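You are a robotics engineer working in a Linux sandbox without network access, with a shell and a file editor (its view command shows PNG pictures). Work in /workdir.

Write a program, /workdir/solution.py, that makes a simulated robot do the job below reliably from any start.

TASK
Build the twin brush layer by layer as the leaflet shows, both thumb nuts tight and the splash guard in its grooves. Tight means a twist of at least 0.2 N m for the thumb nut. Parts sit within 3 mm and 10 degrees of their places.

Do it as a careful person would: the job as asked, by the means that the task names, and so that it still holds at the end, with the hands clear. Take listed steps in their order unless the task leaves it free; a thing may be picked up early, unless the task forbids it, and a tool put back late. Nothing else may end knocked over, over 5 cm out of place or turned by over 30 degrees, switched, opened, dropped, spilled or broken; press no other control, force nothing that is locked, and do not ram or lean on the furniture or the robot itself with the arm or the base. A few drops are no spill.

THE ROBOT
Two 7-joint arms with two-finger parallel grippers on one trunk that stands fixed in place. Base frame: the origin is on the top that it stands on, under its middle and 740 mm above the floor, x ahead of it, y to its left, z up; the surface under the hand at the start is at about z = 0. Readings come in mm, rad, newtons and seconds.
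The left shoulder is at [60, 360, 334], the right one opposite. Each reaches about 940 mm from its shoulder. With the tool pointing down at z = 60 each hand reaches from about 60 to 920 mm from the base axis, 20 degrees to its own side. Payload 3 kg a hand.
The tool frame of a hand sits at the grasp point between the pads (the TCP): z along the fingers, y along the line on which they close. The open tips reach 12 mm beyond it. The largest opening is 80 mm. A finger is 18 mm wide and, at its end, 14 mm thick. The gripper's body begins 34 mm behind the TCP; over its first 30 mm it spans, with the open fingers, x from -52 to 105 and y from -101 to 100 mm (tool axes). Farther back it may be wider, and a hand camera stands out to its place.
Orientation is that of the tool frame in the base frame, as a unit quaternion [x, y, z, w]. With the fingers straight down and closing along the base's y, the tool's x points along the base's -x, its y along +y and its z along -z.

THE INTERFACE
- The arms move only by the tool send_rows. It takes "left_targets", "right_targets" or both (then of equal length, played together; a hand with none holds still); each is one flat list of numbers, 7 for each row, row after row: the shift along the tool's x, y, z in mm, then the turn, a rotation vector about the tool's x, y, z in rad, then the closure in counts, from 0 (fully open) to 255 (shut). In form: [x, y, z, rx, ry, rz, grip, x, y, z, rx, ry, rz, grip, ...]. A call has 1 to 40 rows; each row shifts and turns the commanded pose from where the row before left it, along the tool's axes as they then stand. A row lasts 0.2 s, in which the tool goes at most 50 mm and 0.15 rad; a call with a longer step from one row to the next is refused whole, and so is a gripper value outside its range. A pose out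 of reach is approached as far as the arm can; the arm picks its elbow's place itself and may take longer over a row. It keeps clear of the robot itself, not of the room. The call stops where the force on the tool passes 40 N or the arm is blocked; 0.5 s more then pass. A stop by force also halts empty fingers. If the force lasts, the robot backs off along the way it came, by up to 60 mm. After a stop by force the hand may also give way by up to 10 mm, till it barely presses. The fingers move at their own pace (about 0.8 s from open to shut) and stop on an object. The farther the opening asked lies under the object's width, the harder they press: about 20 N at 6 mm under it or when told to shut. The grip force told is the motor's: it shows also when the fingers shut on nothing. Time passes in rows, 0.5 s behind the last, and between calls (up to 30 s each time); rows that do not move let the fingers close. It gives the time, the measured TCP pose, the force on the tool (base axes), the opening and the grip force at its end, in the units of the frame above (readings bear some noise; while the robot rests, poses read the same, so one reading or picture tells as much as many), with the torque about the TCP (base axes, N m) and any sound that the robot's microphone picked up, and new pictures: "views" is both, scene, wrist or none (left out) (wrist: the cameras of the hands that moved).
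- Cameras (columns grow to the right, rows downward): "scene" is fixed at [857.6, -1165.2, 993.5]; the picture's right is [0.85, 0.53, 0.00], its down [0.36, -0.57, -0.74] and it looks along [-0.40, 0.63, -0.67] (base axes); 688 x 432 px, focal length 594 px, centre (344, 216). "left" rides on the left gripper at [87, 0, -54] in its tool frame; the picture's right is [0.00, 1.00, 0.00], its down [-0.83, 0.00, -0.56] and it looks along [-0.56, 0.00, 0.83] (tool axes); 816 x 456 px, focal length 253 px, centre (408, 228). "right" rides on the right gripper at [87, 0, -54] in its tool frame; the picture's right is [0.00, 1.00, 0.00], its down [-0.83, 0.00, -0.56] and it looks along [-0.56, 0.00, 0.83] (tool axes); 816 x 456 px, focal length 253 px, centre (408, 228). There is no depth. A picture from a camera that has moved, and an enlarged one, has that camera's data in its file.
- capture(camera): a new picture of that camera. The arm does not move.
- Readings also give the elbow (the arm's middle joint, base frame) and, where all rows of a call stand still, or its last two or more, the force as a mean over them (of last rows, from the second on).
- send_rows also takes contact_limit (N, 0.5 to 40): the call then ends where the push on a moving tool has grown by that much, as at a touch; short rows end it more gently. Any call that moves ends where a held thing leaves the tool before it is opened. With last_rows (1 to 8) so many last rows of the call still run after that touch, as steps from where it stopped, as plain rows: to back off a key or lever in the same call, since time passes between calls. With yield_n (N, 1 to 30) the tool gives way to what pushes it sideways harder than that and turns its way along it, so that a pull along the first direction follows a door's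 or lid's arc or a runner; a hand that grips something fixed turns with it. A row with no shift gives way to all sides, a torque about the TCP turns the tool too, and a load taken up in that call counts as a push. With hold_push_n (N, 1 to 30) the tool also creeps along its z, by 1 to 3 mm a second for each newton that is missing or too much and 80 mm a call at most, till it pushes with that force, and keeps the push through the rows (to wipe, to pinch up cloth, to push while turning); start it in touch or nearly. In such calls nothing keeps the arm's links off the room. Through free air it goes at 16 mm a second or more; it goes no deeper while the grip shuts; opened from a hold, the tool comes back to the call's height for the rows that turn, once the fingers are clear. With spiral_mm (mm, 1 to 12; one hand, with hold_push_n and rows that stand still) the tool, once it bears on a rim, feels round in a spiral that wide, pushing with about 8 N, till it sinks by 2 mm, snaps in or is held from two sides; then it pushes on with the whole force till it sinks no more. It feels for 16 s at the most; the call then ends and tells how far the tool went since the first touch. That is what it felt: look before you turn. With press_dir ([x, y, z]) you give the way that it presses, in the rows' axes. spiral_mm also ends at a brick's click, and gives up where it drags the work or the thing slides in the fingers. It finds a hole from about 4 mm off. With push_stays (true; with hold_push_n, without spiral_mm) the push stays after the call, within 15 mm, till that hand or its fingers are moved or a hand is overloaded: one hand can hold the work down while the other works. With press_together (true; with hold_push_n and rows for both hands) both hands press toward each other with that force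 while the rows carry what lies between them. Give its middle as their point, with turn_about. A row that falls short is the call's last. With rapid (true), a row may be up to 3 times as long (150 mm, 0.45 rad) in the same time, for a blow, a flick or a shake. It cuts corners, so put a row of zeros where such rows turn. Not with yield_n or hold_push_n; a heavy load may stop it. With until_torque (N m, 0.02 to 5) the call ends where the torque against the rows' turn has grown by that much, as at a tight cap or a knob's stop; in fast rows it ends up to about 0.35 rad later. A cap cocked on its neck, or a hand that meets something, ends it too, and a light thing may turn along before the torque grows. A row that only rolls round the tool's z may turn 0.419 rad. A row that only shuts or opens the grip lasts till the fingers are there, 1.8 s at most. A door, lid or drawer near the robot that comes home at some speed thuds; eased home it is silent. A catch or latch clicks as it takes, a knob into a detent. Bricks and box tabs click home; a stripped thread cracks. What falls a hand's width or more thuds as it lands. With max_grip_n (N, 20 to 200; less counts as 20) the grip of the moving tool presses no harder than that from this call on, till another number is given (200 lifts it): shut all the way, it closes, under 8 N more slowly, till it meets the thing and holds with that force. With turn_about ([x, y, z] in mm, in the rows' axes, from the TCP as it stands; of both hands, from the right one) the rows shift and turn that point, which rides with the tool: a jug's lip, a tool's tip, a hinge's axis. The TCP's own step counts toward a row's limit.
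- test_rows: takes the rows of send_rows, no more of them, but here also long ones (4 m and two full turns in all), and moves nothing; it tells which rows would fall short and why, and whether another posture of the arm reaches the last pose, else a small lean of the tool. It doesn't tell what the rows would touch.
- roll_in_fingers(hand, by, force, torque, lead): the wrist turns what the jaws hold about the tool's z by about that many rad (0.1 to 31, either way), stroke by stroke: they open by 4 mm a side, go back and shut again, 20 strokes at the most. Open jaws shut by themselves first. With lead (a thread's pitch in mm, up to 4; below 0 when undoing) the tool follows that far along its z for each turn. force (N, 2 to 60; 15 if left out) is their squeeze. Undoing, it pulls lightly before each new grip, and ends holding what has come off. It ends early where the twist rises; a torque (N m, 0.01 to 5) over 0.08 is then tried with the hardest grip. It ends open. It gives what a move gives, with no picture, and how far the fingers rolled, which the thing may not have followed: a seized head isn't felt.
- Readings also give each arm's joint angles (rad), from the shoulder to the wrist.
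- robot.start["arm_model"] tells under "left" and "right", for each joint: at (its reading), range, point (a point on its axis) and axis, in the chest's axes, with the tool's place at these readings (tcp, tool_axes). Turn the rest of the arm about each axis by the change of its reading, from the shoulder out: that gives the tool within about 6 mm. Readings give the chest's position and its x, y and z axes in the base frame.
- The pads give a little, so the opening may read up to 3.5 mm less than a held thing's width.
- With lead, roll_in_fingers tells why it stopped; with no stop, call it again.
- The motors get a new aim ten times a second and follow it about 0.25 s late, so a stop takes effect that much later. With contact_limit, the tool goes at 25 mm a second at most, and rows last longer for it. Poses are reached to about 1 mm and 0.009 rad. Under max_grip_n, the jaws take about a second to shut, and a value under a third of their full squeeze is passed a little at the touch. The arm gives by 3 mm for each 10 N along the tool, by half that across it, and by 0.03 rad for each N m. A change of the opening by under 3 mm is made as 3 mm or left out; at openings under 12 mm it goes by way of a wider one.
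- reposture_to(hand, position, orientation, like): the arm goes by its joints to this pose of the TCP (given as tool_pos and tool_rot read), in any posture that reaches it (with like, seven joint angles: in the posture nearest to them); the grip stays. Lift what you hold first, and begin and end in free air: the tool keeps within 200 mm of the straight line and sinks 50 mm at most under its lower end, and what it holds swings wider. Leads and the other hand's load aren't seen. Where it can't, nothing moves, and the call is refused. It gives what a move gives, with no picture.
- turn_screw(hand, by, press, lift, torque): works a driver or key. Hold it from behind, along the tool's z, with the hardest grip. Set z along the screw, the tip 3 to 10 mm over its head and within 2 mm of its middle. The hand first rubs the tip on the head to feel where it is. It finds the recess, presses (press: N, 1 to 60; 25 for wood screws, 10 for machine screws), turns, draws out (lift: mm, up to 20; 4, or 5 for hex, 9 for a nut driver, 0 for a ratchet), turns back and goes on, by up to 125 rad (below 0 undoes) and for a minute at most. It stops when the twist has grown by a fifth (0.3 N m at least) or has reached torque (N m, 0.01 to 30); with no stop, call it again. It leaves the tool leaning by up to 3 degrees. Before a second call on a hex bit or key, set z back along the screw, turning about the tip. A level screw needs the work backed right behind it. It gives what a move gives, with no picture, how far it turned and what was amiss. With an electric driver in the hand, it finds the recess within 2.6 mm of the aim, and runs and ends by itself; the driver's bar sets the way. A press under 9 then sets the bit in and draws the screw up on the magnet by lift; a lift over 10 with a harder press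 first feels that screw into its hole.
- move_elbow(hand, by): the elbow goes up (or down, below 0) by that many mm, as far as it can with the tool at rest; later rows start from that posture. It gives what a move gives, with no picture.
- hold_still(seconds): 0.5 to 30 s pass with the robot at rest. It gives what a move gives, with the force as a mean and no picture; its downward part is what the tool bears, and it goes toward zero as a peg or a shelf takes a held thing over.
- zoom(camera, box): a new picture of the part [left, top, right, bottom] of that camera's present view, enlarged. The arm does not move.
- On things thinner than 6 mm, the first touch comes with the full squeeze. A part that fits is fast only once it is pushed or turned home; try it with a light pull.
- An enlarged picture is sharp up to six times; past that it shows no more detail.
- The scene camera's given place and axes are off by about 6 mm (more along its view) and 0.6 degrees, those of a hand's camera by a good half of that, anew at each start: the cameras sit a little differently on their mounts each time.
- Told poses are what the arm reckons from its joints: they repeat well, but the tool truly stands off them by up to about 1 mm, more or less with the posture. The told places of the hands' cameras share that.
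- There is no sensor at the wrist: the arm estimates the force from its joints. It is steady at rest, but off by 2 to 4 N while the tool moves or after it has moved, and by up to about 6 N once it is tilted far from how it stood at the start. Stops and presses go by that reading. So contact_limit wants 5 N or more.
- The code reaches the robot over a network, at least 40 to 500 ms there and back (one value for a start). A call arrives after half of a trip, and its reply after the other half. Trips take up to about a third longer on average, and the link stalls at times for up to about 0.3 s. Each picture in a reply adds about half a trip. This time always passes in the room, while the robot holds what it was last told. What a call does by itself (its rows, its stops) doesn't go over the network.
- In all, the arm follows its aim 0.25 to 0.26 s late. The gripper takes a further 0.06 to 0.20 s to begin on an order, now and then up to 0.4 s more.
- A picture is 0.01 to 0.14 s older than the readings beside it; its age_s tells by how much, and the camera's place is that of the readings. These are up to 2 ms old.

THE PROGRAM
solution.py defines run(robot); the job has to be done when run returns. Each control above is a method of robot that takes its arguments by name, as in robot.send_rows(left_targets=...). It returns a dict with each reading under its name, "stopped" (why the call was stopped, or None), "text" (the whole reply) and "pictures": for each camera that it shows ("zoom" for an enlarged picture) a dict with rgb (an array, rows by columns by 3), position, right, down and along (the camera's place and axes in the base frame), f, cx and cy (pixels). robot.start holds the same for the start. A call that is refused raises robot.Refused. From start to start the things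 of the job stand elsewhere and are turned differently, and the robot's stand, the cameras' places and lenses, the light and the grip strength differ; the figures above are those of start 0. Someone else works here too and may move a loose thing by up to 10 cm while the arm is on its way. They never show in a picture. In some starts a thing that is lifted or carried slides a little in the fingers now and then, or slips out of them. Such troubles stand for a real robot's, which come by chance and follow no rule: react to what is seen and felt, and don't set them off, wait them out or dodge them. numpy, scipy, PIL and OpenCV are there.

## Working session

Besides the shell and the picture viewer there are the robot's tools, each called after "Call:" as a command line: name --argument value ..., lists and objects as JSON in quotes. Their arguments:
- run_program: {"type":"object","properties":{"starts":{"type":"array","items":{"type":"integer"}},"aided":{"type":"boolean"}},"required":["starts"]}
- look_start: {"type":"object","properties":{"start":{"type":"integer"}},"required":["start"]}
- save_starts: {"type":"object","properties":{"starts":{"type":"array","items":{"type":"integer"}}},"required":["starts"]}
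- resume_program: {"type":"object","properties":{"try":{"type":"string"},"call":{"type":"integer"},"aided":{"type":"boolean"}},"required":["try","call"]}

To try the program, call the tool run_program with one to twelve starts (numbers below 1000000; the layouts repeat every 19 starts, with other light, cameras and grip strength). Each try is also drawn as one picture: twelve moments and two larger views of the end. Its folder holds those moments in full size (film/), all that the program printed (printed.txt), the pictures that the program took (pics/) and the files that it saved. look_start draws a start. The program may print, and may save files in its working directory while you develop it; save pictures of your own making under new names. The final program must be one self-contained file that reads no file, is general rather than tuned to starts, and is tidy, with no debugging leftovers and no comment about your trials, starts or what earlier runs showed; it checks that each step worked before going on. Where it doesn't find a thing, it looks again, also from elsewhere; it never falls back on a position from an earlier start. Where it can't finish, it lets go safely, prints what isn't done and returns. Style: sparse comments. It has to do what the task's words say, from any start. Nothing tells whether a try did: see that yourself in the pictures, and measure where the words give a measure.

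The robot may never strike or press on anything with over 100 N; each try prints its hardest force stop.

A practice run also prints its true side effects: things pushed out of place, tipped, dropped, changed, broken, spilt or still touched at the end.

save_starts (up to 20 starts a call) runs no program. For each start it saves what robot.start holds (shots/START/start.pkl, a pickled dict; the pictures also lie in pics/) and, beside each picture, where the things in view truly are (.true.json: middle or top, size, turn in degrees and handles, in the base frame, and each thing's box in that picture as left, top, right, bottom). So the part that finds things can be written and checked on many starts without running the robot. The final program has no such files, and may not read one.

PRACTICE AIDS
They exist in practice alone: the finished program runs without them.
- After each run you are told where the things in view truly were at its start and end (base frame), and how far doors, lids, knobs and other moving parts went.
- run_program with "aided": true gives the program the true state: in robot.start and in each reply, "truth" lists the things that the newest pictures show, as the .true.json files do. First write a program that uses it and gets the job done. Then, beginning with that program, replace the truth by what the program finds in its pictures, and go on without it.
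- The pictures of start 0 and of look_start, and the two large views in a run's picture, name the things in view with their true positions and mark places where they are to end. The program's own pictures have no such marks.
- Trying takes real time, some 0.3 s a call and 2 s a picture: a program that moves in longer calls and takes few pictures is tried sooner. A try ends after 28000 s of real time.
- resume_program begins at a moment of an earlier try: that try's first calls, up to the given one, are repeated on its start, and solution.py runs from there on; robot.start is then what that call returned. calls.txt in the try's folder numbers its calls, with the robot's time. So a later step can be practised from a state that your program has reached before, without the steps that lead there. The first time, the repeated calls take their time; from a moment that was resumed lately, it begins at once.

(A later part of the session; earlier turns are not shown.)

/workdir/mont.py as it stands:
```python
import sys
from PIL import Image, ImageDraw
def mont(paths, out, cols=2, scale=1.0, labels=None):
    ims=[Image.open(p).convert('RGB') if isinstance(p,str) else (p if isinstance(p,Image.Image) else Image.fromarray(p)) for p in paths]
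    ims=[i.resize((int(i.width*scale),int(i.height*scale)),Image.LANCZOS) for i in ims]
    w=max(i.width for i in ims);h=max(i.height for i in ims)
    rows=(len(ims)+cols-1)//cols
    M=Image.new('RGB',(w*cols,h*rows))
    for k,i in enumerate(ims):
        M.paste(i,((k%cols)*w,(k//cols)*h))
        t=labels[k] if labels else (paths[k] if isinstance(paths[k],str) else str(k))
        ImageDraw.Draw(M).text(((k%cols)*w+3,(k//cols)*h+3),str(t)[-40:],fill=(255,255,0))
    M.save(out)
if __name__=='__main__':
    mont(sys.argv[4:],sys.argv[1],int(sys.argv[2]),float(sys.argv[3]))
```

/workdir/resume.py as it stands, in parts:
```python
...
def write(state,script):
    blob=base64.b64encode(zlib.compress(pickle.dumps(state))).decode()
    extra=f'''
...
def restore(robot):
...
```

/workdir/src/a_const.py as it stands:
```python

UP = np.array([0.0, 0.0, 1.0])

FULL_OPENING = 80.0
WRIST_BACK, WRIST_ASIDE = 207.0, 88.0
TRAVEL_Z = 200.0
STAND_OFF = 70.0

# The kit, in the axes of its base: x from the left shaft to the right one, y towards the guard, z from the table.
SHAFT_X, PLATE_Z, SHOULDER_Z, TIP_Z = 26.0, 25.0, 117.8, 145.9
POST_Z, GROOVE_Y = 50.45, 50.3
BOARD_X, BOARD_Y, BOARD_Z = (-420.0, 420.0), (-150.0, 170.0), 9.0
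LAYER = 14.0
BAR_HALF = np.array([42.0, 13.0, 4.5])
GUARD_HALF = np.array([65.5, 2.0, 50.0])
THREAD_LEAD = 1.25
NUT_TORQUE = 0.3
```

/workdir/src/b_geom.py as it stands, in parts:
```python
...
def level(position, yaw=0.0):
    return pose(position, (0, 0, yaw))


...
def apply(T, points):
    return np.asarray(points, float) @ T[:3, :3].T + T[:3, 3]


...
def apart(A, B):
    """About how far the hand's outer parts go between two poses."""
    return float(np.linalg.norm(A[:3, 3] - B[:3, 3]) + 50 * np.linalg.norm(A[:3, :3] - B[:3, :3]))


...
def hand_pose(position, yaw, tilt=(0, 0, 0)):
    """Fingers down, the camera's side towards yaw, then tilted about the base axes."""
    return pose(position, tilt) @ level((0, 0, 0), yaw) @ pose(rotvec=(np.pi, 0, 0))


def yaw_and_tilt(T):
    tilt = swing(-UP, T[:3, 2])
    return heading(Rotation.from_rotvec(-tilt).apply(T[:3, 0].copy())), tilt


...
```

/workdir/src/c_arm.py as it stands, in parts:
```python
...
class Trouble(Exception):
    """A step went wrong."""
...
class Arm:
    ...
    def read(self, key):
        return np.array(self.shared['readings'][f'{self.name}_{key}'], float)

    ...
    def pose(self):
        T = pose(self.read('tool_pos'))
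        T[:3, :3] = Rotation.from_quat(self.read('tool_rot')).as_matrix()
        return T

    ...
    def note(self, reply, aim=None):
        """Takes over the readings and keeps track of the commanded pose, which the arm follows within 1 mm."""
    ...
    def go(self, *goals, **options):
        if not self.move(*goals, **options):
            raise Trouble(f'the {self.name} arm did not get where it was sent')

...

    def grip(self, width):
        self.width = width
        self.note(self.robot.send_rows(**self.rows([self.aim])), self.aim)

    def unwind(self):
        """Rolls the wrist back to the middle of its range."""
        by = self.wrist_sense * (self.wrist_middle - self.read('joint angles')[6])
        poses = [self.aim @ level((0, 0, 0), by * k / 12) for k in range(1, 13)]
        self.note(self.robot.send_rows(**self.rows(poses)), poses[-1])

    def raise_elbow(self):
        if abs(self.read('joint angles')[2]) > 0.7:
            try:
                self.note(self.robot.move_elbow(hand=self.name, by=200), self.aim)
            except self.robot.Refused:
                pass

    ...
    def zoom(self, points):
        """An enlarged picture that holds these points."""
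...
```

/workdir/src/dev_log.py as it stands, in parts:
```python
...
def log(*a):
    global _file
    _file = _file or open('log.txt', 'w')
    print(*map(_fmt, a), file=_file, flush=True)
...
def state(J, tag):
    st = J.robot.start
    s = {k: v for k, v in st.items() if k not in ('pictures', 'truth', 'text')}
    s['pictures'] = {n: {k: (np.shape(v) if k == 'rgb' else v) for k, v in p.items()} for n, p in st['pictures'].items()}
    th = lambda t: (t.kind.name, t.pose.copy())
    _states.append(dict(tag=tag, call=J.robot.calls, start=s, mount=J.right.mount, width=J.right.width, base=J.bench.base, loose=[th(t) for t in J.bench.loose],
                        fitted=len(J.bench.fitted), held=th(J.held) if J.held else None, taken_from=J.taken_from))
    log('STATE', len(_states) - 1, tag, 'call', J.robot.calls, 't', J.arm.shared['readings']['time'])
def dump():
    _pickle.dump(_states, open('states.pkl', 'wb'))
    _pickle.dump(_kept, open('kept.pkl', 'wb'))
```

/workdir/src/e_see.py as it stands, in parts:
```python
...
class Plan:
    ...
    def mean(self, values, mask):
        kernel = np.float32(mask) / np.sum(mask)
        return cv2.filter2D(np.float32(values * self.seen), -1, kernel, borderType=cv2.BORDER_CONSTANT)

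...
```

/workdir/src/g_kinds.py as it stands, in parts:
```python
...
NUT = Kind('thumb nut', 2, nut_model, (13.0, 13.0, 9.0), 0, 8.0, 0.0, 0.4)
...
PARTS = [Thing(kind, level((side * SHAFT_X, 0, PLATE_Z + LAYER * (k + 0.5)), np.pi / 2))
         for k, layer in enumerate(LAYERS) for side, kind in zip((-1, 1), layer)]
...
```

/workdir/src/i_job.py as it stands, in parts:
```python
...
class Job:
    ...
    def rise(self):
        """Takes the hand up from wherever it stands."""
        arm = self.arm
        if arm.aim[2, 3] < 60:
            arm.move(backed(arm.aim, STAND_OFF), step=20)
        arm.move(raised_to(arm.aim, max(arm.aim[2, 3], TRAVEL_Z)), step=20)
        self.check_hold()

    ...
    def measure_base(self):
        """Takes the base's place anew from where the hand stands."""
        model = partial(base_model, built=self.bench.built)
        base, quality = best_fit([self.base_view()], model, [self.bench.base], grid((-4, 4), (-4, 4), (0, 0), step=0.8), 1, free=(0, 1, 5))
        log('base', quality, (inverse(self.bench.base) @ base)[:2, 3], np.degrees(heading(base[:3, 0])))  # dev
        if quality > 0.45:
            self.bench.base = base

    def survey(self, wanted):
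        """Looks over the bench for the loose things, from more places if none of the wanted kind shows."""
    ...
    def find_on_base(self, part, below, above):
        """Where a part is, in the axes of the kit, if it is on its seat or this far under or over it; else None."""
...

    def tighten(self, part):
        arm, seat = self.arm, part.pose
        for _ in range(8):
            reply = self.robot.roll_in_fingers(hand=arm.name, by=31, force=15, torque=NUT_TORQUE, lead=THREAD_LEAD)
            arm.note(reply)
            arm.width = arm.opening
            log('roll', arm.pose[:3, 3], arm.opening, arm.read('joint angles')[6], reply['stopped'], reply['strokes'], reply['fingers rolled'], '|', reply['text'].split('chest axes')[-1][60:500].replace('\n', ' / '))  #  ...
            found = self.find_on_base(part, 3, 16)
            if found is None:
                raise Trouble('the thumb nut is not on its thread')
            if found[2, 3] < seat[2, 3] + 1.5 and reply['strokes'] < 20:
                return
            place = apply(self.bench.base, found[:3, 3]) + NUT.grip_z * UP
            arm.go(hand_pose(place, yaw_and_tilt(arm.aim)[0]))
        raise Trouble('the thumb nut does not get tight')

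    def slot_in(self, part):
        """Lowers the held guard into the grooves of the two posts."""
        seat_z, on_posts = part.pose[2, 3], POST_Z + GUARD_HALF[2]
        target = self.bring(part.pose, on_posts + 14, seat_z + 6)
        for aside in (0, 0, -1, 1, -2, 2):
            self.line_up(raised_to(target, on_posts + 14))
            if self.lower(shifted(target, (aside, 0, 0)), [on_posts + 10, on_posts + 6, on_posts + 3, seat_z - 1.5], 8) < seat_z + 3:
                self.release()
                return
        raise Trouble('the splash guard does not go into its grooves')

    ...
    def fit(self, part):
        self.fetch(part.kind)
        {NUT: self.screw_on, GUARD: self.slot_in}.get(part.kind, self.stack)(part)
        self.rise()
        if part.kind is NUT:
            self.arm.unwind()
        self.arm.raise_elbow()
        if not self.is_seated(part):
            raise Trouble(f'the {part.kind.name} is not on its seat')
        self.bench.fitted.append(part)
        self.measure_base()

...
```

```bash
cd /workdir; cat runs/018_start5/log.txt | cut -c1-220; cat runs/018_start5/printed.txt
```

```text
[{'name': 'blue brush ring', 'centre': [408.0, -233.0, 60.0], 'size': [57.0, 58.0, 14.0], 'yaw': -46.0, 'tilt': 0, 'foot_top_z': [53.0, 67.0]}, {'name': 'yellow brush ring', 'centre': [445.0, -269.0, 74.0], 'size': [57.0
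start [408.7 -231.9 149.0] yaw 108.55 open 39.10 ff [0.0] [0.9 -0.4 -1.0] [12.0 4.0 -6.0] [([240.0, 4.0, 18.0], None), ([408.0, -233.0, 141.0], None)]
free -0.4 [408.6 -231.8 149.0] yaw 131.59 open 39.10 ff [0.1] [0.0 -0.6 -0.4] [15.0 -4.0 -17.0] 
free -0.4 [407.7 -232.2 149.3] yaw 154.71 open 39.10 ff [0.1] [0.0 -0.2 -1.2] [-4.0 0.0 -23.0] 
free -0.4 [408.5 -231.9 149.6] yaw 177.59 open 39.10 ff [0.1] [-0.2 -0.6 -0.7] [-5.0 -2.0 -7.0] 
free -0.4 [408.5 -232.0 149.5] yaw -159.38 open 39.10 ff [0.0] [-0.4 0.1 -0.2] [-6.0 -7.0 -10.0] 
free -0.4 [408.7 -232.2 149.7] yaw -136.57 open 39.10 ff [0.0] [-0.1 -0.6 0.2] [1.0 7.0 -9.0] 
free 0.03 [408.8 -232.2 149.7] yaw -138.53 open 39.10 ff [0.0] [-0.3 -0.2 0.4] [-1.0 2.0 -7.0] 
free 0.03 [408.8 -232.2 149.7] yaw -140.01 open 39.10 ff [0.0] [-0.4 -1.0 0.2] [19.0 2.0 -9.0] 
free 0.03 [408.8 -232.1 149.7] yaw -141.83 open 39.10 ff [0.2] [-0.3 -1.1 -0.6] [17.0 1.0 -7.0] 
free 0.03 [408.8 -232.2 149.6] yaw -143.53 open 39.10 ff [0.0] [-0.2 -1.1 0.3] [13.0 5.0 -16.0] 
free 0.03 [408.7 -232.1 149.5] yaw -145.34 open 39.10 ff [0.0] [-1.6 -1.2 -0.4] [16.0 -6.0 -7.0] 
free -0.03 [408.8 -232.1 149.5] yaw -143.53 open 39.10 ff [0.0] [0.0 0.0 -0.4] [2.0 10.0 -13.0] 
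free -0.03 [408.8 -232.2 149.4] yaw -142.08 open 39.10 ff [0.1] [-0.2 -1.0 0.0] [19.0 10.0 -18.0] 
free -0.03 [408.8 -232.2 149.4] yaw -140.12 open 39.10 ff [0.1] [-0.2 -0.4 0.0] [15.0 14.0 -13.0] 
free -0.03 [408.9 -232.3 149.4] yaw -138.42 open 39.10 ff [0.1] [-0.3 -0.5 -0.6] [8.0 7.0 -24.0] 
free -0.03 [408.9 -232.3 149.4] yaw -136.57 open 39.10 ff [0.1] [-1.6 0.1 -0.6] [-2.0 -3.0 -27.0] 
free 0.03 [408.9 -232.3 149.3] yaw -138.42 open 39.10 ff [0.0] [-0.3 0.7 -0.4] [-4.0 10.0 -27.0] 
free 0.03 [408.9 -232.2 149.3] yaw -139.87 open 39.10 ff [0.0] [-0.5 -0.7 -0.1] [6.0 1.0 -20.0] 
free 0.03 [408.9 -232.2 149.3] yaw -141.83 open 39.10 ff [0.2] [-0.5 -0.5 -0.4] [11.0 4.0 -18.0] 
free 0.03 [408.9 -232.2 149.2] yaw -143.53 open 39.10 ff [0.2] [-0.6 -0.7 -0.5] [9.0 2.0 -19.0] 
gripped [408.9 -232.1 149.2] yaw -143.38 open 25.20 ff [45.2] [-0.8 -0.5 -0.4] [12.0 3.0 -16.0] [([240.0, 4.0, 18.0], None), ([408.0, -233.0, 141.0], None)]
tighten [408.9 -232.1 149.2] yaw -144.25 open 25.20 ff [44.9] [0.4 -0.7 0.6] [2.0 11.0 6.0] 
tighten [408.9 -232.2 149.2] yaw -145.56 open 25.20 ff [44.3] [-0.2 -1.5 0.5] [15.0 -2.0 6.0] 
tighten [408.9 -232.2 149.2] yaw -146.65 open 25.20 ff [45.2] [-1.3 -0.7 0.8] [6.0 -1.0 14.0] [([240.0, 4.0, 18.0], None)]
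tighten [408.9 -232.2 149.2] yaw -147.59 open 25.20 ff [44.8] [-1.4 -1.4 1.0] [13.0 -2.0 21.0] 
tighten [408.9 -232.2 149.2] yaw -148.79 open 25.20 ff [45.6] [-0.1 -1.5 1.0] [23.0 1.0 13.0] 
tighten [408.9 -232.2 149.2] yaw -149.73 open 25.20 ff [44.9] [0.5 -1.9 1.2] [22.0 7.0 19.0] [([240.0, 4.0, 18.0], None)]
tighten [409.0 -232.2 149.2] yaw -150.93 open 25.20 ff [45.0] [-0.4 -0.8 0.7] [4.0 0.0 12.0] 
tighten [409.0 -232.2 149.2] yaw -151.98 open 25.20 ff [45.0] [0.0 -1.4 0.9] [23.0 5.0 20.0] 
tighten [409.0 -232.2 149.2] yaw -153.29 open 25.20 ff [45.2] [3.3 0.1 0.8] [31.0 6.0 18.0] [([240.0, 4.0, 18.0], None)]
tighten [409.0 -232.2 149.2] yaw -154.35 open 25.20 ff [44.9] [0.1 -0.7 0.8] [24.0 11.0 8.0] 
tighten [409.2 -232.3 149.0] yaw -155.51 open 25.40 ff [45.2] [1.1 -1.2 0.7] [22.0 12.0 22.0] 
tighten [409.0 -232.4 149.0] yaw -156.57 open 25.40 ff [44.7] [3.7 -0.6 0.9] [21.0 15.0 17.0] [([240.0, 4.0, 18.0], None)]
tighten [409.1 -232.3 149.0] yaw -157.99 open 25.40 ff [45.2] [0.9 -0.2 0.8] [2.0 7.0 16.0] 
tighten [409.2 -232.3 149.0] yaw -159.13 open 25.40 ff [45.3] [0.0 -0.6 0.4] [-2.0 -1.0 7.0] 
tighten [409.3 -232.3 149.0] yaw -160.30 open 25.20 ff [44.5] [-0.2 0.1 0.8] [-20.0 -4.0 11.0] [([240.0, 4.0, 18.0], None)]
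tighten [409.0 -232.4 149.0] yaw -161.58 open 25.20 ff [45.3] [2.8 -0.3 0.3] [-2.0 -5.0 8.0] 
tighten [409.0 -232.4 149.0] yaw -162.75 open 25.20 ff [44.7] [0.4 -1.6 -0.8] [26.0 2.0 22.0] 
tighten [409.1 -232.4 149.0] yaw -164.13 open 25.00 ff [44.8] [0.2 -1.5 -0.6] [25.0 -7.0 18.0] [([240.0, 4.0, 18.0], None)]
tighten [409.2 -232.4 149.0] yaw -165.07 open 25.00 ff [44.6] [0.6 -3.8 -1.2] [-7.0 -16.0 6.0] 
tighten [409.2 -232.4 149.0] yaw -166.45 open 25.00 ff [45.0] [3.8 -1.8 -0.2] [-1.0 -5.0 -3.0] 
tighten [409.0 -232.5 149.0] yaw -167.26 open 25.00 ff [45.1] [3.3 -0.8 -0.1] [-23.0 -13.0 -4.0] [([240.0, 4.0, 18.0], None)]
tighten [409.0 -232.5 149.0] yaw -168.75 open 25.00 ff [45.2] [0.4 1.0 -0.2] [-40.0 -1.0 3.0] 
tighten [409.1 -232.5 149.0] yaw -169.56 open 25.00 ff [45.3] [1.7 -3.5 0.4] [1.0 3.0 1.0] 
tighten [409.3 -232.4 149.0] yaw -170.82 open 25.00 ff [44.8] [1.4 -3.4 -0.5] [-18.0 -8.0 7.0] [([240.0, 4.0, 18.0], None)]
open [409.3 -232.4 148.9] yaw -170.94 open 40.00 ff [0.1] [0.1 0.0 -0.5] [-8.0 -7.0 -11.0] [([240.0, 4.0, 18.0], None)]
free [407.8 -232.0 149.0] yaw -169.56 open 40.00 ff [0.0] [0.1 -0.9 -0.9] [5.0 -1.0 -5.0] 
free [407.9 -232.1 148.9] yaw -167.83 open 40.00 ff [0.1] [0.8 -1.2 1.2] [23.0 14.0 4.0] 
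free [407.9 -232.1 148.9] yaw -166.33 open 40.00 ff [0.1] [0.6 -1.3 -0.7] [26.0 6.0 -6.0] 
gripped [408.2 -232.4 148.8] yaw -165.75 open 25.00 ff [45.4] [1.7 -4.2 0.1] [30.0 12.0 6.0] [([240.0, 4.0, 18.0], None)]
undo [408.2 -232.4 148.8] yaw -165.07 open 25.00 ff [45.1] [0.8 -0.6 0.8] [10.0 5.0 -11.0] 
undo [408.2 -232.4 148.8] yaw -164.26 open 25.00 ff [45.1] [0.5 -1.1 -0.1] [34.0 21.0 -19.0] 
undo [408.2 -232.4 148.8] yaw -162.75 open 25.00 ff [44.5] [0.1 -0.8 -0.9] [35.0 11.0 -12.0] [([240.0, 4.0, 18.0], None)]
undo [408.2 -232.4 148.8] yaw -161.81 open 25.00 ff [44.7] [0.0 -0.5 -1.3] [23.0 11.0 -22.0] 
undo [408.2 -232.4 148.8] yaw -160.77 open 25.00 ff [45.0] [-0.3 -1.0 -0.3] [29.0 10.0 -22.0] 
undo [408.2 -232.4 148.8] yaw -159.61 open 25.00 ff [44.6] [-0.9 -0.3 -0.7] [30.0 -2.0 -30.0] [([240.0, 4.0, 18.0], None)]
undo [408.2 -232.4 148.8] yaw -158.32 open 25.00 ff [45.3] [-1.9 -0.6 -0.2] [24.0 -2.0 -18.0] 
undo [408.2 -232.5 148.8] yaw -157.04 open 25.00 ff [44.8] [-0.5 -0.3 -0.5] [-16.0 0.0 -26.0] 
undo [408.2 -232.4 148.8] yaw -156.23 open 25.00 ff [45.6] [0.9 -0.5 -0.4] [5.0 18.0 -24.0] [([240.0, 4.0, 18.0], None)]
undo [408.2 -232.5 148.8] yaw -154.82 open 25.00 ff [45.0] [-0.2 0.3 0.8] [-1.0 6.0 -25.0] 
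undo [408.2 -232.5 148.8] yaw -153.51 open 25.00 ff [45.3] [0.4 0.0 1.0] [11.0 12.0 -16.0] 
undo [408.2 -232.5 148.8] yaw -152.59 open 25.00 ff [45.1] [1.1 0.1 -0.3] [7.0 14.0 -13.0] [([240.0, 4.0, 18.0], None)]
undo [408.2 -232.5 148.8] yaw -151.18 open 25.00 ff [44.7] [0.1 -0.9 0.3] [10.0 5.0 -26.0] 
undo [408.2 -232.5 148.9] yaw -150.34 open 25.00 ff [45.3] [0.8 0.1 1.5] [-3.0 10.0 -31.0] 
undo [408.2 -232.5 148.9] yaw -148.79 open 25.00 ff [44.5] [-0.4 0.3 0.7] [1.0 -9.0 -29.0] [([240.0, 4.0, 18.0], None)]
undo [408.2 -232.5 148.9] yaw -147.84 open 25.00 ff [45.1] [0.0 -0.1 0.6] [8.0 -4.0 -26.0] 
undo [408.2 -232.5 148.9] yaw -146.65 open 25.00 ff [45.1] [0.2 0.3 0.0] [2.0 7.0 -28.0] 
undo [408.2 -232.5 148.9] yaw -145.67 open 25.00 ff [45.1] [1.3 0.1 0.0] [5.0 15.0 -19.0] [([240.0, 4.0, 18.0], None)]
undo [408.2 -232.5 148.9] yaw -144.25 open 25.00 ff [45.2] [1.1 -0.2 -0.4] [3.0 7.0 -11.0] 
undo [408.2 -232.5 148.9] yaw -143.17 open 25.00 ff [45.1] [0.6 -0.8 -0.3] [8.0 2.0 -16.0] 
```

```bash
cd /workdir; ls runs/018_start5/pics | head -60 | tr '\n' ' '; python3 - <<'EOF'
import glob
from mont import mont
p=sorted(glob.glob('runs/018_start5/pics/*zoom*.png'))
print(len(p))
mont([p[i] for i in (0,1,3,5,7,9,10,11,14,17) if i<len(p)],'v/a.png',5,0.55)
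EOF
```

```text
506_right.json 506_right.png 508_zoom.json 508_zoom.png 529_zoom.json 529_zoom.png 533_zoom.json 533_zoom.png 537_zoom.json 537_zoom.png 541_zoom.json 541_zoom.png 546_zoom.json 546_zoom.png 550_zoom.json 550_zoom.png 554_zoom.json 554_zoom.png 558_zoom.json 558_zoom.png 562_zoom.json 562_zoom.png 564_zoom.json 564_zoom.png 569_zoom.json 569_zoom.png 573_zoom.json 573_zoom.png 577_zoom.json 577_zoom.png 581_zoom.json 581_zoom.png 585_zoom.json 585_zoom.png 590_zoom.json 590_zoom.png 594_zoom.json 594_zoom.png 18
```

View /workdir/v/a.png

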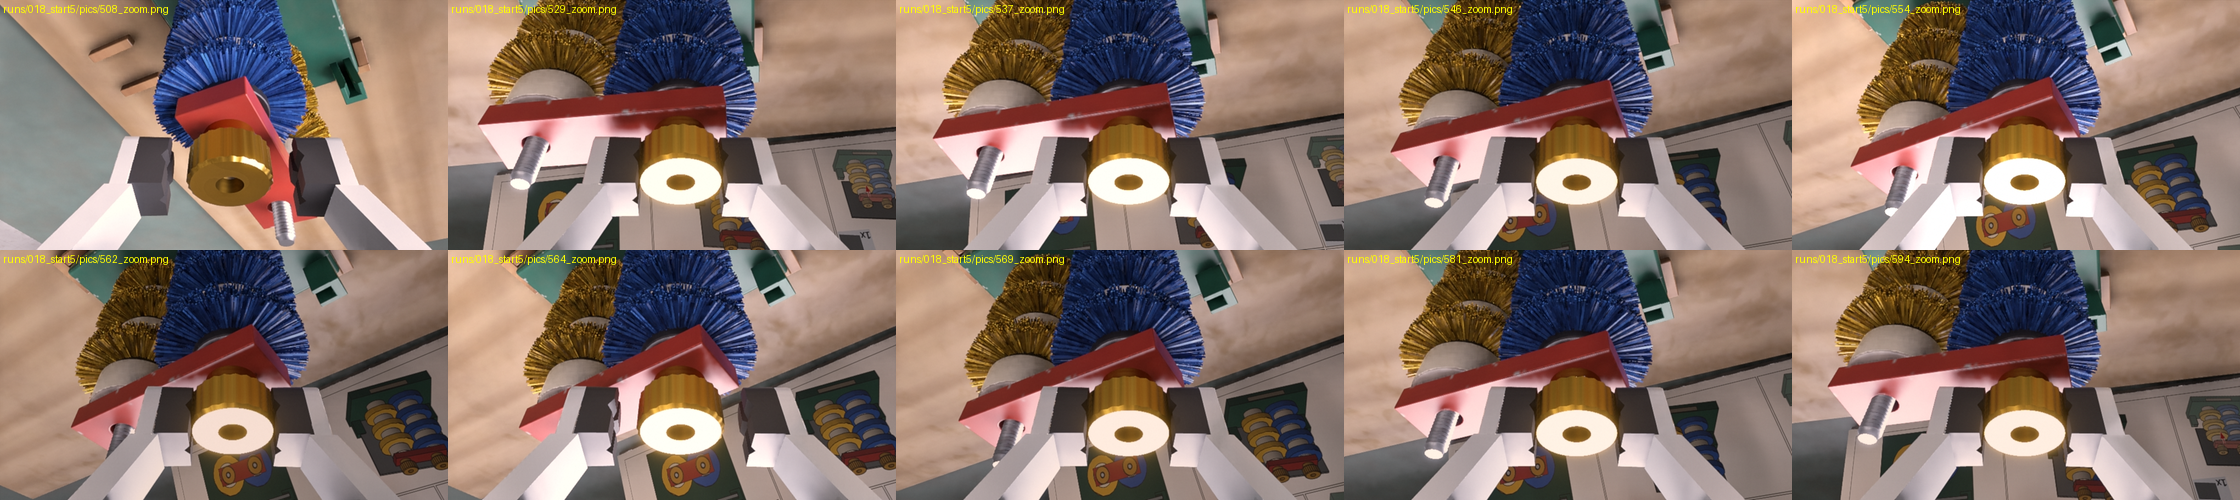

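```bash
cd /workdir; python3 - <<'EOF'
import glob,cv2,numpy as np,json
p=sorted(glob.glob('runs/018_start5/pics/*zoom*.png'))
rows=[]
for f in p[1:]:
    im=cv2.imread(f); c=im[255:290,330:520]
    c=cv2.resize(c,None,fx=5,fy=1.5,interpolation=cv2.INTER_CUBIC)
    cv2.putText(c,f[-12:-9],(0,20),0,0.7,(0,255,0),2); rows.append(c)
cv2.imwrite('v/a.png',np.vstack(rows))
EOF
```

```text
(no output)
```

View /workdir/v/a.png

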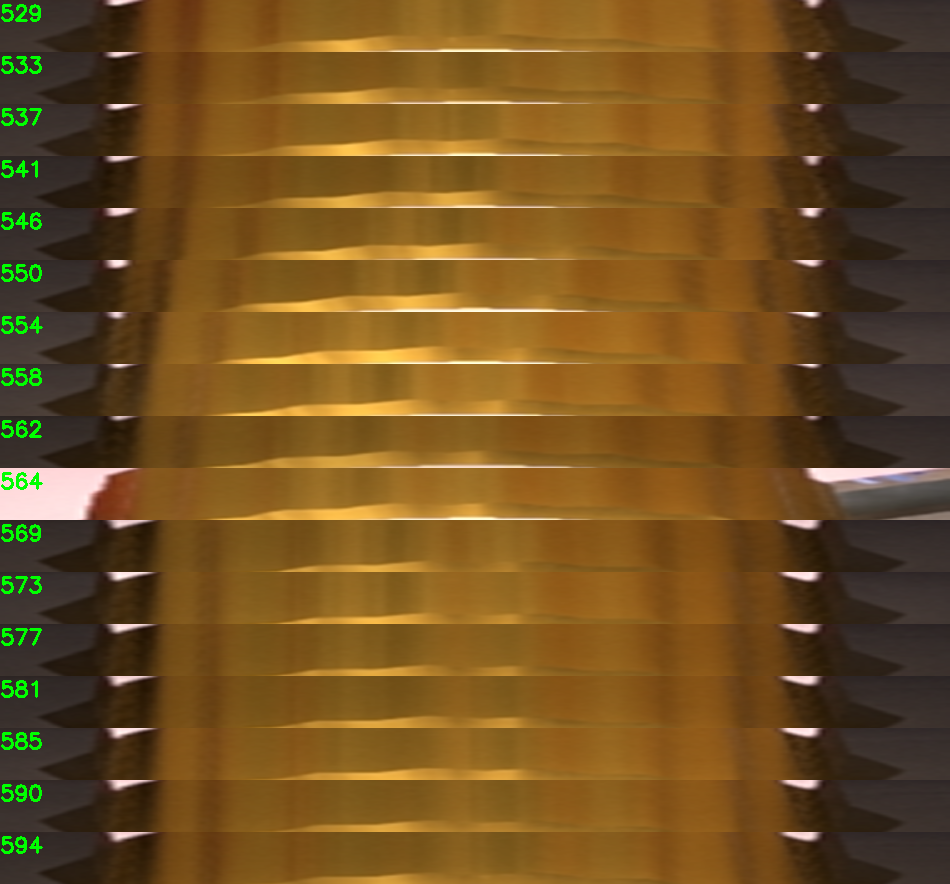

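```bash
cd /workdir; grep -h "^gripped" runs/01[3-6]*/log.txt | awk '{print FILENAME,$3}' | sort | uniq -c | sort -k3 | awk '{printf "%s ",$2}' | cut -c1-300; echo; for d in runs/0*; do f=$(grep -h -m1 "^gripped" $d/log.txt $d/printed.txt 2>/dev/null | head -1); [ -n "$f" ] && echo $d $f; done | cut -c1-80 | tail -22
cat > x/nut3.py <<'EOF'
def run(robot):
    J = restore(robot); robot = J.robot; arm = J.arm; arm.width = 40
    def roll(by, **o):
        T = arm.aim @ level((0, 0, 0), by)
        r = robot.send_rows(**arm.rows([T]), **o); arm.shared['readings'] = r; arm.aim = T
        return arm.read('torque')[2]
    def pic(): robot.zoom(camera='right', box=[370, 270, 446, 350])
    try:
        arm.go(hand_pose(apply(J.bench.base, PARTS[15].place) + (-0.6, 0.3, 8), yaw_and_tilt(arm.aim)[0]))
        for k in range(8): roll(-0.4)
        for limit in (200, 20):
            d = []
            for k in range(6):
                arm.width = 34; free = [roll(0.0, max_grip_n=limit) for _ in range(4)][1:]
                arm.width = 0; roll(0.0); roll(0.0); roll(0.08)
                load = [roll(0.04) for _ in range(3)]; pic()
                d += [np.mean(free), np.mean(load)]
            log('limit', limit, 'force', arm.read('finger_force'), np.array(d) * 100, 'twist', np.mean(d[1::2]) - np.mean(d[::2]))
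        roll(0.0, max_grip_n=200); roll(0.0)
        log('undo', np.array([roll(-0.08) for _ in range(40)]) * 100); pic()
        log('redo', np.array([roll(0.08) for _ in range(48)]) * 100); pic()
        arm.grip(40); log('free', np.array([roll(0.0) for _ in range(8)]) * 100)
    finally:
        dump()
EOF
python3 resume.py 016_start5 0 x/nut3.py
```

```text
- - - - - - - - - - - - - - - - - - - - - - - - - - - - - - - - - - - - - - - - - - - - - - - - - - - - - - - - - - - - - - 

runs/013_start17 gripped 25.20 [31.3]
runs/013_start5 gripped 25.20 [44.9]
runs/013_start8 gripped 25.20 [38.6]
runs/014_start17 gripped 25.50 [31.3]
runs/014_start5 gripped 25.00 [45.0]
runs/014_start8 gripped 25.10 [38.3]
runs/015_start17 gripped 33.60 [31.4]
runs/015_start5 gripped 33.50 [45.4]
runs/016_start1 gripped 25.10 [30.1]
runs/016_start17 gripped 25.20 [31.1]
runs/016_start4 gripped 25.10 [25.9]
runs/016_start5 gripped 25.00 [45.1]
runs/018_start5 gripped [408.9 -232.1 149.2] yaw -143.38 open 25.20 ff [45.2] [-
resume at call 435 nut on thread
```

Call:
resume_program --try "017_start5" --call 452 --aided true

```text
start 5: the program ran to its end; ended at 970 s after 242 calls; force stops 0; side effects: none; picture: runs/019_start5/film.png
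truly, at the start (base frame, mm): blue brush ring middle [450.0, -405.0, 16.0], turned -42.0 degrees; spacer middle [596.0, -405.0, 16.0], turned -45.0 degrees; yellow brush ring middle [438.0, -546.0, 7.0], turned -110.0 degrees; spacer middle [462.0, -134.0, 16.0], turned -19.0 degrees; blue brush ring middle [390.0, -74.0, 16.0], turned 148.0 degrees; spacer middle [513.0, -164.0, 16.0], turned -42.0 degrees; yellow brush ring middle [520.0, -356.0, 16.0], turned 18.0 degrees; spacer middle [322.0, 53.0, 16.0], turned 9.0 degrees; blue brush ring middle [248.0, -257.0, 16.0], turned 66.0 degrees; spacer middle [609.0, -289.0, 16.0], turned 123.0 degrees; yellow brush ring middle [477.0, -640.0, 7.0], turned 150.0 degrees; spacer middle [126.0, -40.0, 16.0], turned -113.0 degrees; blue brush ring middle [260.0, -109.0, 16.0], turned -22.0 degrees; spacer middle [694.0, -568.0, 16.0], turned -41.0 degrees; bridge bar middle [357.0, -322.0, 21.0], turned -45.0 degrees; splash guard middle [283.0, 35.0, 59.0], turned -45.0 degrees
truly, at the end (base frame, mm): blue brush ring middle [408.0, -232.0, 60.0], turned -46.0 degrees; yellow brush ring middle [445.0, -269.0, 74.0], turned -45.0 degrees; blue brush ring middle [409.0, -232.0, 32.0], turned 135.0 degrees; spacer middle [409.0, -232.0, 102.0], turned 14.0 degrees; yellow brush ring middle [445.0, -269.0, 102.0], turned 14.0 degrees; spacer middle [445.0, -269.0, 116.0], turned -106.0 degrees; blue brush ring middle [409.0, -232.0, 116.0], turned 13.0 degrees; yellow brush ring middle [445.0, -269.0, 46.0], turned -165.0 degrees; spacer middle [409.0, -232.0, 74.0], turned -166.0 degrees; blue brush ring middle [408.0, -232.0, 88.0], turned -46.0 degrees; spacer middle [409.0, -233.0, 46.0], turned 14.0 degrees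; bridge bar middle [426.0, -251.0, 127.0], turned -47.0 degrees; splash guard middle [283.0, 35.0, 59.0], turned -45.0 degrees; thumb nut middle [241.0, 4.0, 18.0], turned -50.0 degrees; thumb nut middle [409.0, -232.0, 141.0], turned 168.0 degrees; twin brush base middle [433.0, -245.0, 77.0], turned -45.0 degrees
```

```bash
cd /workdir; cat runs/019_start5/log.txt | cut -c1-420; cat runs/019_start5/printed.txt
```

```text
limit 200 force [44.7] [-19.0 11.0 -13.0 19.0 -11.7 14.0 -12.3 28.0 -18.3 4.7 -8.3 27.7] twist 0.31
limit 20 force [18.5] [-2.3 -8.0 -8.0 11.3 -10.7 -2.0 -4.3 16.7 -3.3 -0.7 -5.7 12.0] twist 0.11
undo [-21.0 -40.0 -50.0 -43.0 -37.0 -44.0 -27.0 -34.0 -19.0 -18.0 -23.0 -21.0 -11.0 -3.0 -11.0 -18.0 -13.0 -16.0 -20.0 -15.0 -14.0 -9.0 -14.0 -14.0 -10.0 -7.0 5.0 3.0 -13.0 -7.0 -8.0 -6.0 -19.0 -7.0 -5.0 -9.0 -18.0 -14.0 -21.0 -13.0]
redo [-9.0 -11.0 -19.0 -21.0 -25.0 -16.0 -11.0 -18.0 -15.0 -12.0 -15.0 -20.0 -21.0 -13.0 -10.0 -3.0 -19.0 -14.0 -8.0 -11.0 -23.0 -17.0 -18.0 -16.0 -9.0 -12.0 -11.0 -18.0 -13.0 -13.0 0.0 8.0 13.0 10.0 27.0 26.0 33.0 37.0 28.0 32.0 11.0 10.0 18.0 37.0 10.0 -18.0 1.0 19.0]
free [-16.0 -15.0 -15.0 -16.0 -15.0 -16.0 -15.0 -15.0]
```

```bash
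cd /workdir; for d in runs/00* runs/010* runs/011* runs/012*; do f=$(grep -h -i -m1 -E "gripped|finger_force|force" $d/printed.txt 2>/dev/null | head -1); [ -n "$f" ] && echo $d $f; done | cut -c1-150; python3 - <<'EOF'
import pickle
s=pickle.load(open('/workdir/shots/0/start.pkl','rb'))
print(s.keys()); print(s['text'][:1500])
EOF
```

```text
runs/003_start2 left_ft_force: [-1.1, 0.1, -0.5]
runs/006_start2 left_ft_force: [-0.4, 0.6, -0.1]
runs/008_start17 go right [389. -79. 23.] -> [391.1 -78.3 74.5] aerr 0.35 stopped in row 2 (right hand): the force on the tool passed its limit at 40 
runs/010_start4 short [ 428. -251. 120.] [ 428.5 -251.1 131.1] stopped in row 4 (right hand): the force on the tool changed by as much as was asked; t
runs/012_start4 raise Trouble(f'no {kind.name} can be gripped')
dict_keys(['stopped', 'text', 'time', 'left_tool_pos', 'left_tool_rot', 'left_ft_force', 'left_torque', 'left_opening', 'left_finger_force', 'left_joint angles', 'left_elbow', 'right_tool_pos', 'right_tool_rot', 'right_ft_force', 'right_torque', 'right_opening', 'right_finger_force', 'right_joint angles', 'right_elbow', 'chest position', 'chest axes', 'pictures', 'arm_model'])
time: 0.0
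left_tool_pos: [552.8, -90.5, 339.0]
left_tool_rot: [-0.001, 1.0, -0.001, 0.0]
left_ft_force: [0.0, 0.0, 0.0]
left_torque: [0.0, 0.0, 0.0]
left_opening: 80.1
left_finger_force: 0.1
left_joint angles: [0.675, 0.368, 0.079, 1.552, -0.03, 1.222, 0.759]
left_elbow: [205.0, 236.0, 598.9]
right_tool_pos: [356.2, -422.7, 363.0]
right_tool_rot: [0.002, 1.0, 0.002, 0.0]
right_ft_force: [0.0, 0.0, 0.0]
right_torque: [0.0, 0.0, 0.0]
right_opening: 80.1
right_finger_force: 0.0
right_joint angles: [-0.169, -0.824, -0.035, 2.707, -0.023, 1.26, -0.182]
right_elbow: [-114.0, -333.0, 609.0]
chest position: [0.0, 0.1, 333.9]
chest axes: [[1.0, -0.0002, 0.0], [0.0002, 1.0, 0.0], [0.0, 0.0, 1.0]]
```

```bash
cd /workdir; for d in runs/00* runs/010* runs/011* runs/012*; do echo "== $d"; grep -h -i -E "grip|open" $d/printed.txt 2>/dev/null | head -2 | cut -c1-150; done | head -60
```

```text
== runs/002_start2
== runs/003_start2
left_opening: 80.0
right_opening: 80.0
== runs/004_start2
== runs/005_start2
== runs/006_start2
left_opening: 80.0
right_opening: 79.6
== runs/007_start17
== runs/008_start17
{'stopped': 'stopped in row 2 (right hand): the force on the tool passed its limit at 41 N (the readings are from after the stop); the commanded pose 
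{'stopped': None, 'time': 36.9, 'right_ft_force': [0.2, -0.3, 0.2], 'right_opening': 0.0, 'right_finger_force': 24.3} ["right joints allow a turn abou
== runs/009_start1
== runs/009_start13
== runs/009_start16
== runs/009_start4
== runs/009_start5
== runs/009_start9
== runs/010_start4
blue opening 57.0 24.8
spacer opening 33.8 25.6
== runs/011_start0
== runs/011_start10
== runs/011_start12
== runs/011_start3
== runs/011_start7
== runs/011_start8
== runs/012_start4
    raise Trouble(f'no {kind.name} can be gripped')
<run_path>.Trouble: no bridge bar can be gripped
```

```bash
cd /workdir; python3 - <<'EOF'
import pickle,numpy as np
s=pickle.load(open('/workdir/shots/0/start.pkl','rb'))
print(s['arm_model']['right']['range'])
import cv2
im=cv2.imread('runs/018_start5/pics/508_zoom.png'); print(im.shape)
cv2.imwrite('v/a.png',cv2.resize(im[220:440,180:680],None,fx=2.4,fy=2.4,interpolation=cv2.INTER_CUBIC))
EOF
grep -h "joints allow" runs/008_start17/printed.txt | head -2 | cut -c1-500
```

```text
[[-2.86234, 2.86234], [-1.72788, 1.72788], [-2.86234, 2.86234], [0.10472, 3.03687], [-2.86234, 2.86234], [-0.57596, 3.12414], [-3.64774, 2.07694]]
(456, 816, 3)
{'stopped': 'stopped in row 2 (right hand): the force on the tool passed its limit at 41 N (the readings are from after the stop); the commanded pose is now the measured one', 'time': 33.0, 'right_ft_force': [0.5, -0.3, 2.5], 'right_opening': 65.8, 'right_finger_force': 3.0} ["right joints allow a turn about the tool's z of: [2.967, -4.363]", 'stops so far: 2, the hardest at 41 N', 'stopped in row 2 (right hand): the force on the tool passed its limit at 41 N (the readings are from after the sto
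{'stopped': None, 'time': 36.9, 'right_ft_force': [0.2, -0.3, 0.2], 'right_opening': 0.0, 'right_finger_force': 24.3} ["right joints allow a turn about the tool's z of: [2.094, -4.363]", 'stops so far: 2, the hardest at 41 N']
```

View /workdir/v/a.png

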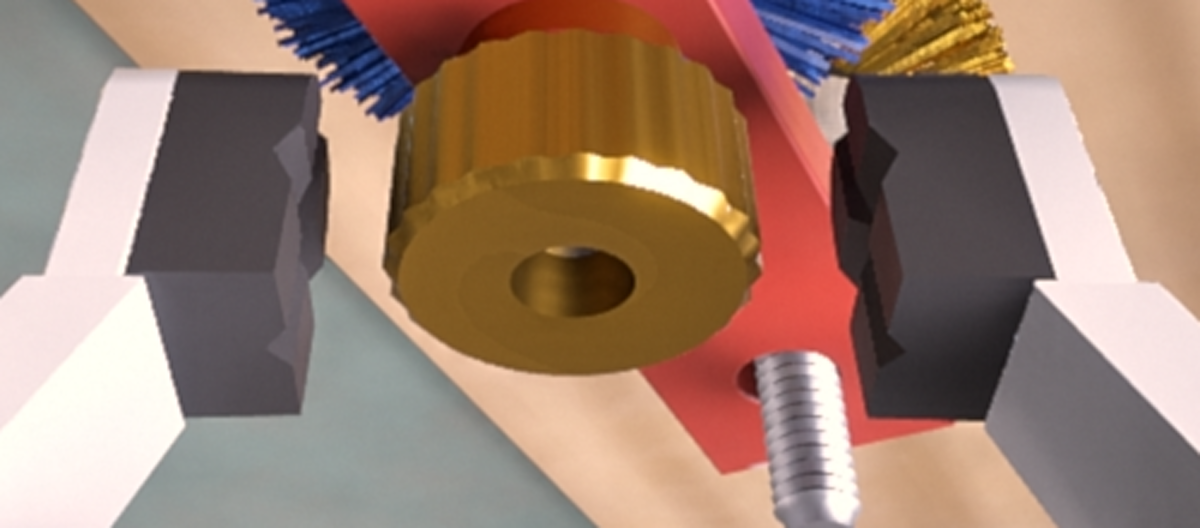

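```bash
cd /workdir; python3 - <<'EOF'
p='/workdir/src/c_arm.py'; s=open(p).read()
a=s.index("    def grip(self, width):"); b=s.index("    def raise_elbow")
s=s[:a]+'''    def grip(self, width, **options):
        self.width = width
        self.note(self.robot.send_rows(**self.rows([self.aim]), **options), self.aim)

    def spin(self, by, lead=0.0, turn=0.4, **options):
        """Rolls about the tool's z, following a thread of this lead. True if nothing stopped it."""
        angles = np.linspace(0, by, int(abs(by) / turn) + 2)[1:]
        poses = [self.aim @ level((0, 0, lead * angle / (2 * np.pi)), angle) for angle in angles]
        return self.note(self.robot.send_rows(**self.rows(poses), **options), poses[-1])

    def wind(self, to=0.0):
        """Rolls the wrist till it stands this far from the middle of its range."""
        self.spin(to + self.wrist_sense * (self.wrist_middle - self.read('joint angles')[6]))

'''+s[b:]
open(p,'w').write(s)
p='/workdir/src/i_job.py'; s=open(p).read()
s=s.replace('arm.unwind()','arm.wind()')
a=s.index("    def tighten(self"); b=s.index("    def slot_in")
s=s[:a]+'''    def regrip_nut(self, part):
        """Winds the wrist back and grips the nut on its thread anew; tells how far over its seat it stands."""
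        arm = self.arm
        arm.grip(NUT.width + 12)
        arm.wind(-STROKE / 2)
        found = self.find_on_base(part, 3, 16)
        if found is None:
            raise Trouble('the thumb nut is not on its thread')
        goal = hand_pose(apply(self.bench.base, found[:3, 3]) + NUT.grip_z * UP, yaw_and_tilt(arm.aim)[0])
        for _ in range(2):
            arm.aim = arm.pose
            if apart(arm.aim, goal) > 0.8:
                arm.go(goal)
        arm.grip(0)
        log('regrip', (arm.pose - goal)[:3, 3], arm.read('joint angles'), arm.opening, arm.read('finger_force'), arm.read('ft_force'))  # dev
        return found[2, 3] - part.pose[2, 3]

    def tighten(self, part):
        arm, home = self.arm, 0
        for _ in range(16):
            home += self.regrip_nut(part) < 0.9
            free = arm.spin(STROKE, THREAD_LEAD, until_torque=0.2)
            log('stroke', free, arm.read('joint angles'), arm.read('ft_force'), arm.read('torque') * 100, arm.shared['readings']['stopped'], arm.shared['readings']['time'])  # dev
            if home == 3:
                return
        raise Trouble('the thumb nut does not get tight')

'''+s[b:]
open(p,'w').write(s)
p='/workdir/src/a_const.py'; s=open(p).read()
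s=s.replace("THREAD_LEAD = 1.25\n","THREAD_LEAD = 1.25\nSTROKE = 4.4\n")
open(p,'w').write(s)
EOF
cat > x/nut4.py <<'EOF'
def run(robot):
    J = restore(robot); robot = J.robot; arm = J.arm
    try:
        J.tighten(PARTS[15]); arm.grip(38); J.rise(); arm.wind(); arm.raise_elbow(); J.bench.fitted.append(PARTS[15]); J.measure_base()
        J.survey(NUT); state(J, 'nut 2')
        J.fit(PARTS[16]); state(J, 'guard')
    finally:
        dump()
EOF
python3 resume.py 016_start5 0 x/nut4.py
```

```text
resume at call 435 nut on thread
```

Call:
resume_program --try "016_start5" --call 435 --aided true

```text
start 5: the program crashed; ended at 869 s after 227 calls; force stops 0; side effects: tr nut0 is still touched; picture: runs/020_start5/film.png
truly, at the start (base frame, mm): blue brush ring middle [450.0, -405.0, 16.0], turned -42.0 degrees; spacer middle [596.0, -405.0, 16.0], turned -45.0 degrees; yellow brush ring middle [438.0, -546.0, 7.0], turned -110.0 degrees; spacer middle [462.0, -134.0, 16.0], turned -19.0 degrees; blue brush ring middle [390.0, -74.0, 16.0], turned 148.0 degrees; spacer middle [513.0, -164.0, 16.0], turned -42.0 degrees; yellow brush ring middle [520.0, -356.0, 16.0], turned 18.0 degrees; spacer middle [322.0, 53.0, 16.0], turned 9.0 degrees; blue brush ring middle [248.0, -257.0, 16.0], turned 66.0 degrees; spacer middle [609.0, -289.0, 16.0], turned 123.0 degrees; yellow brush ring middle [477.0, -640.0, 7.0], turned 150.0 degrees; spacer middle [126.0, -40.0, 16.0], turned -113.0 degrees; blue brush ring middle [260.0, -109.0, 16.0], turned -22.0 degrees; spacer middle [694.0, -568.0, 16.0], turned -41.0 degrees; bridge bar middle [357.0, -322.0, 21.0], turned -45.0 degrees; splash guard middle [283.0, 35.0, 59.0], turned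 -45.0 degrees
truly, at the end (base frame, mm): blue brush ring middle [422.0, -293.0, 103.0], turned 71.0 degrees; yellow brush ring middle [437.0, -244.0, 122.0], turned 71.0 degrees; blue brush ring middle [425.0, -291.0, 75.0], turned -108.0 degrees; spacer middle [417.0, -294.0, 145.0], turned 130.0 degrees; yellow brush ring middle [433.0, -246.0, 149.0], turned 130.0 degrees; spacer middle [432.0, -247.0, 163.0], turned 10.0 degrees; blue brush ring middle [415.0, -296.0, 158.0], turned 130.0 degrees; yellow brush ring middle [440.0, -243.0, 94.0], turned -49.0 degrees; spacer middle [420.0, -293.0, 117.0], turned -49.0 degrees; blue brush ring middle [418.0, -295.0, 131.0], turned 72.0 degrees; spacer middle [424.0, -291.0, 89.0], turned 131.0 degrees; bridge bar middle [422.0, -272.0, 172.0], turned 71.0 degrees; splash guard middle [283.0, 35.0, 59.0], turned -45.0 degrees; thumb nut middle [429.0, -248.0, 188.0], turned -140.0 degrees; thumb nut middle [412.0, -297.0, 183.0], turned -59.0 degrees; twin brush base middle [420.0, -266.0, 122.0], turned 71.0 degrees
Traceback (most recent call last):
  File "solution.py", line 1436, in run
    J.fit(PARTS[16]); state(J, 'guard')
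    ~~~~~^^^^^^^^^^^
  File "solution.py", line 1358, in fit
    raise Trouble(f'the {part.kind.name} is not on its seat')
<run_path>.Trouble: the thumb nut is not on its seat
```

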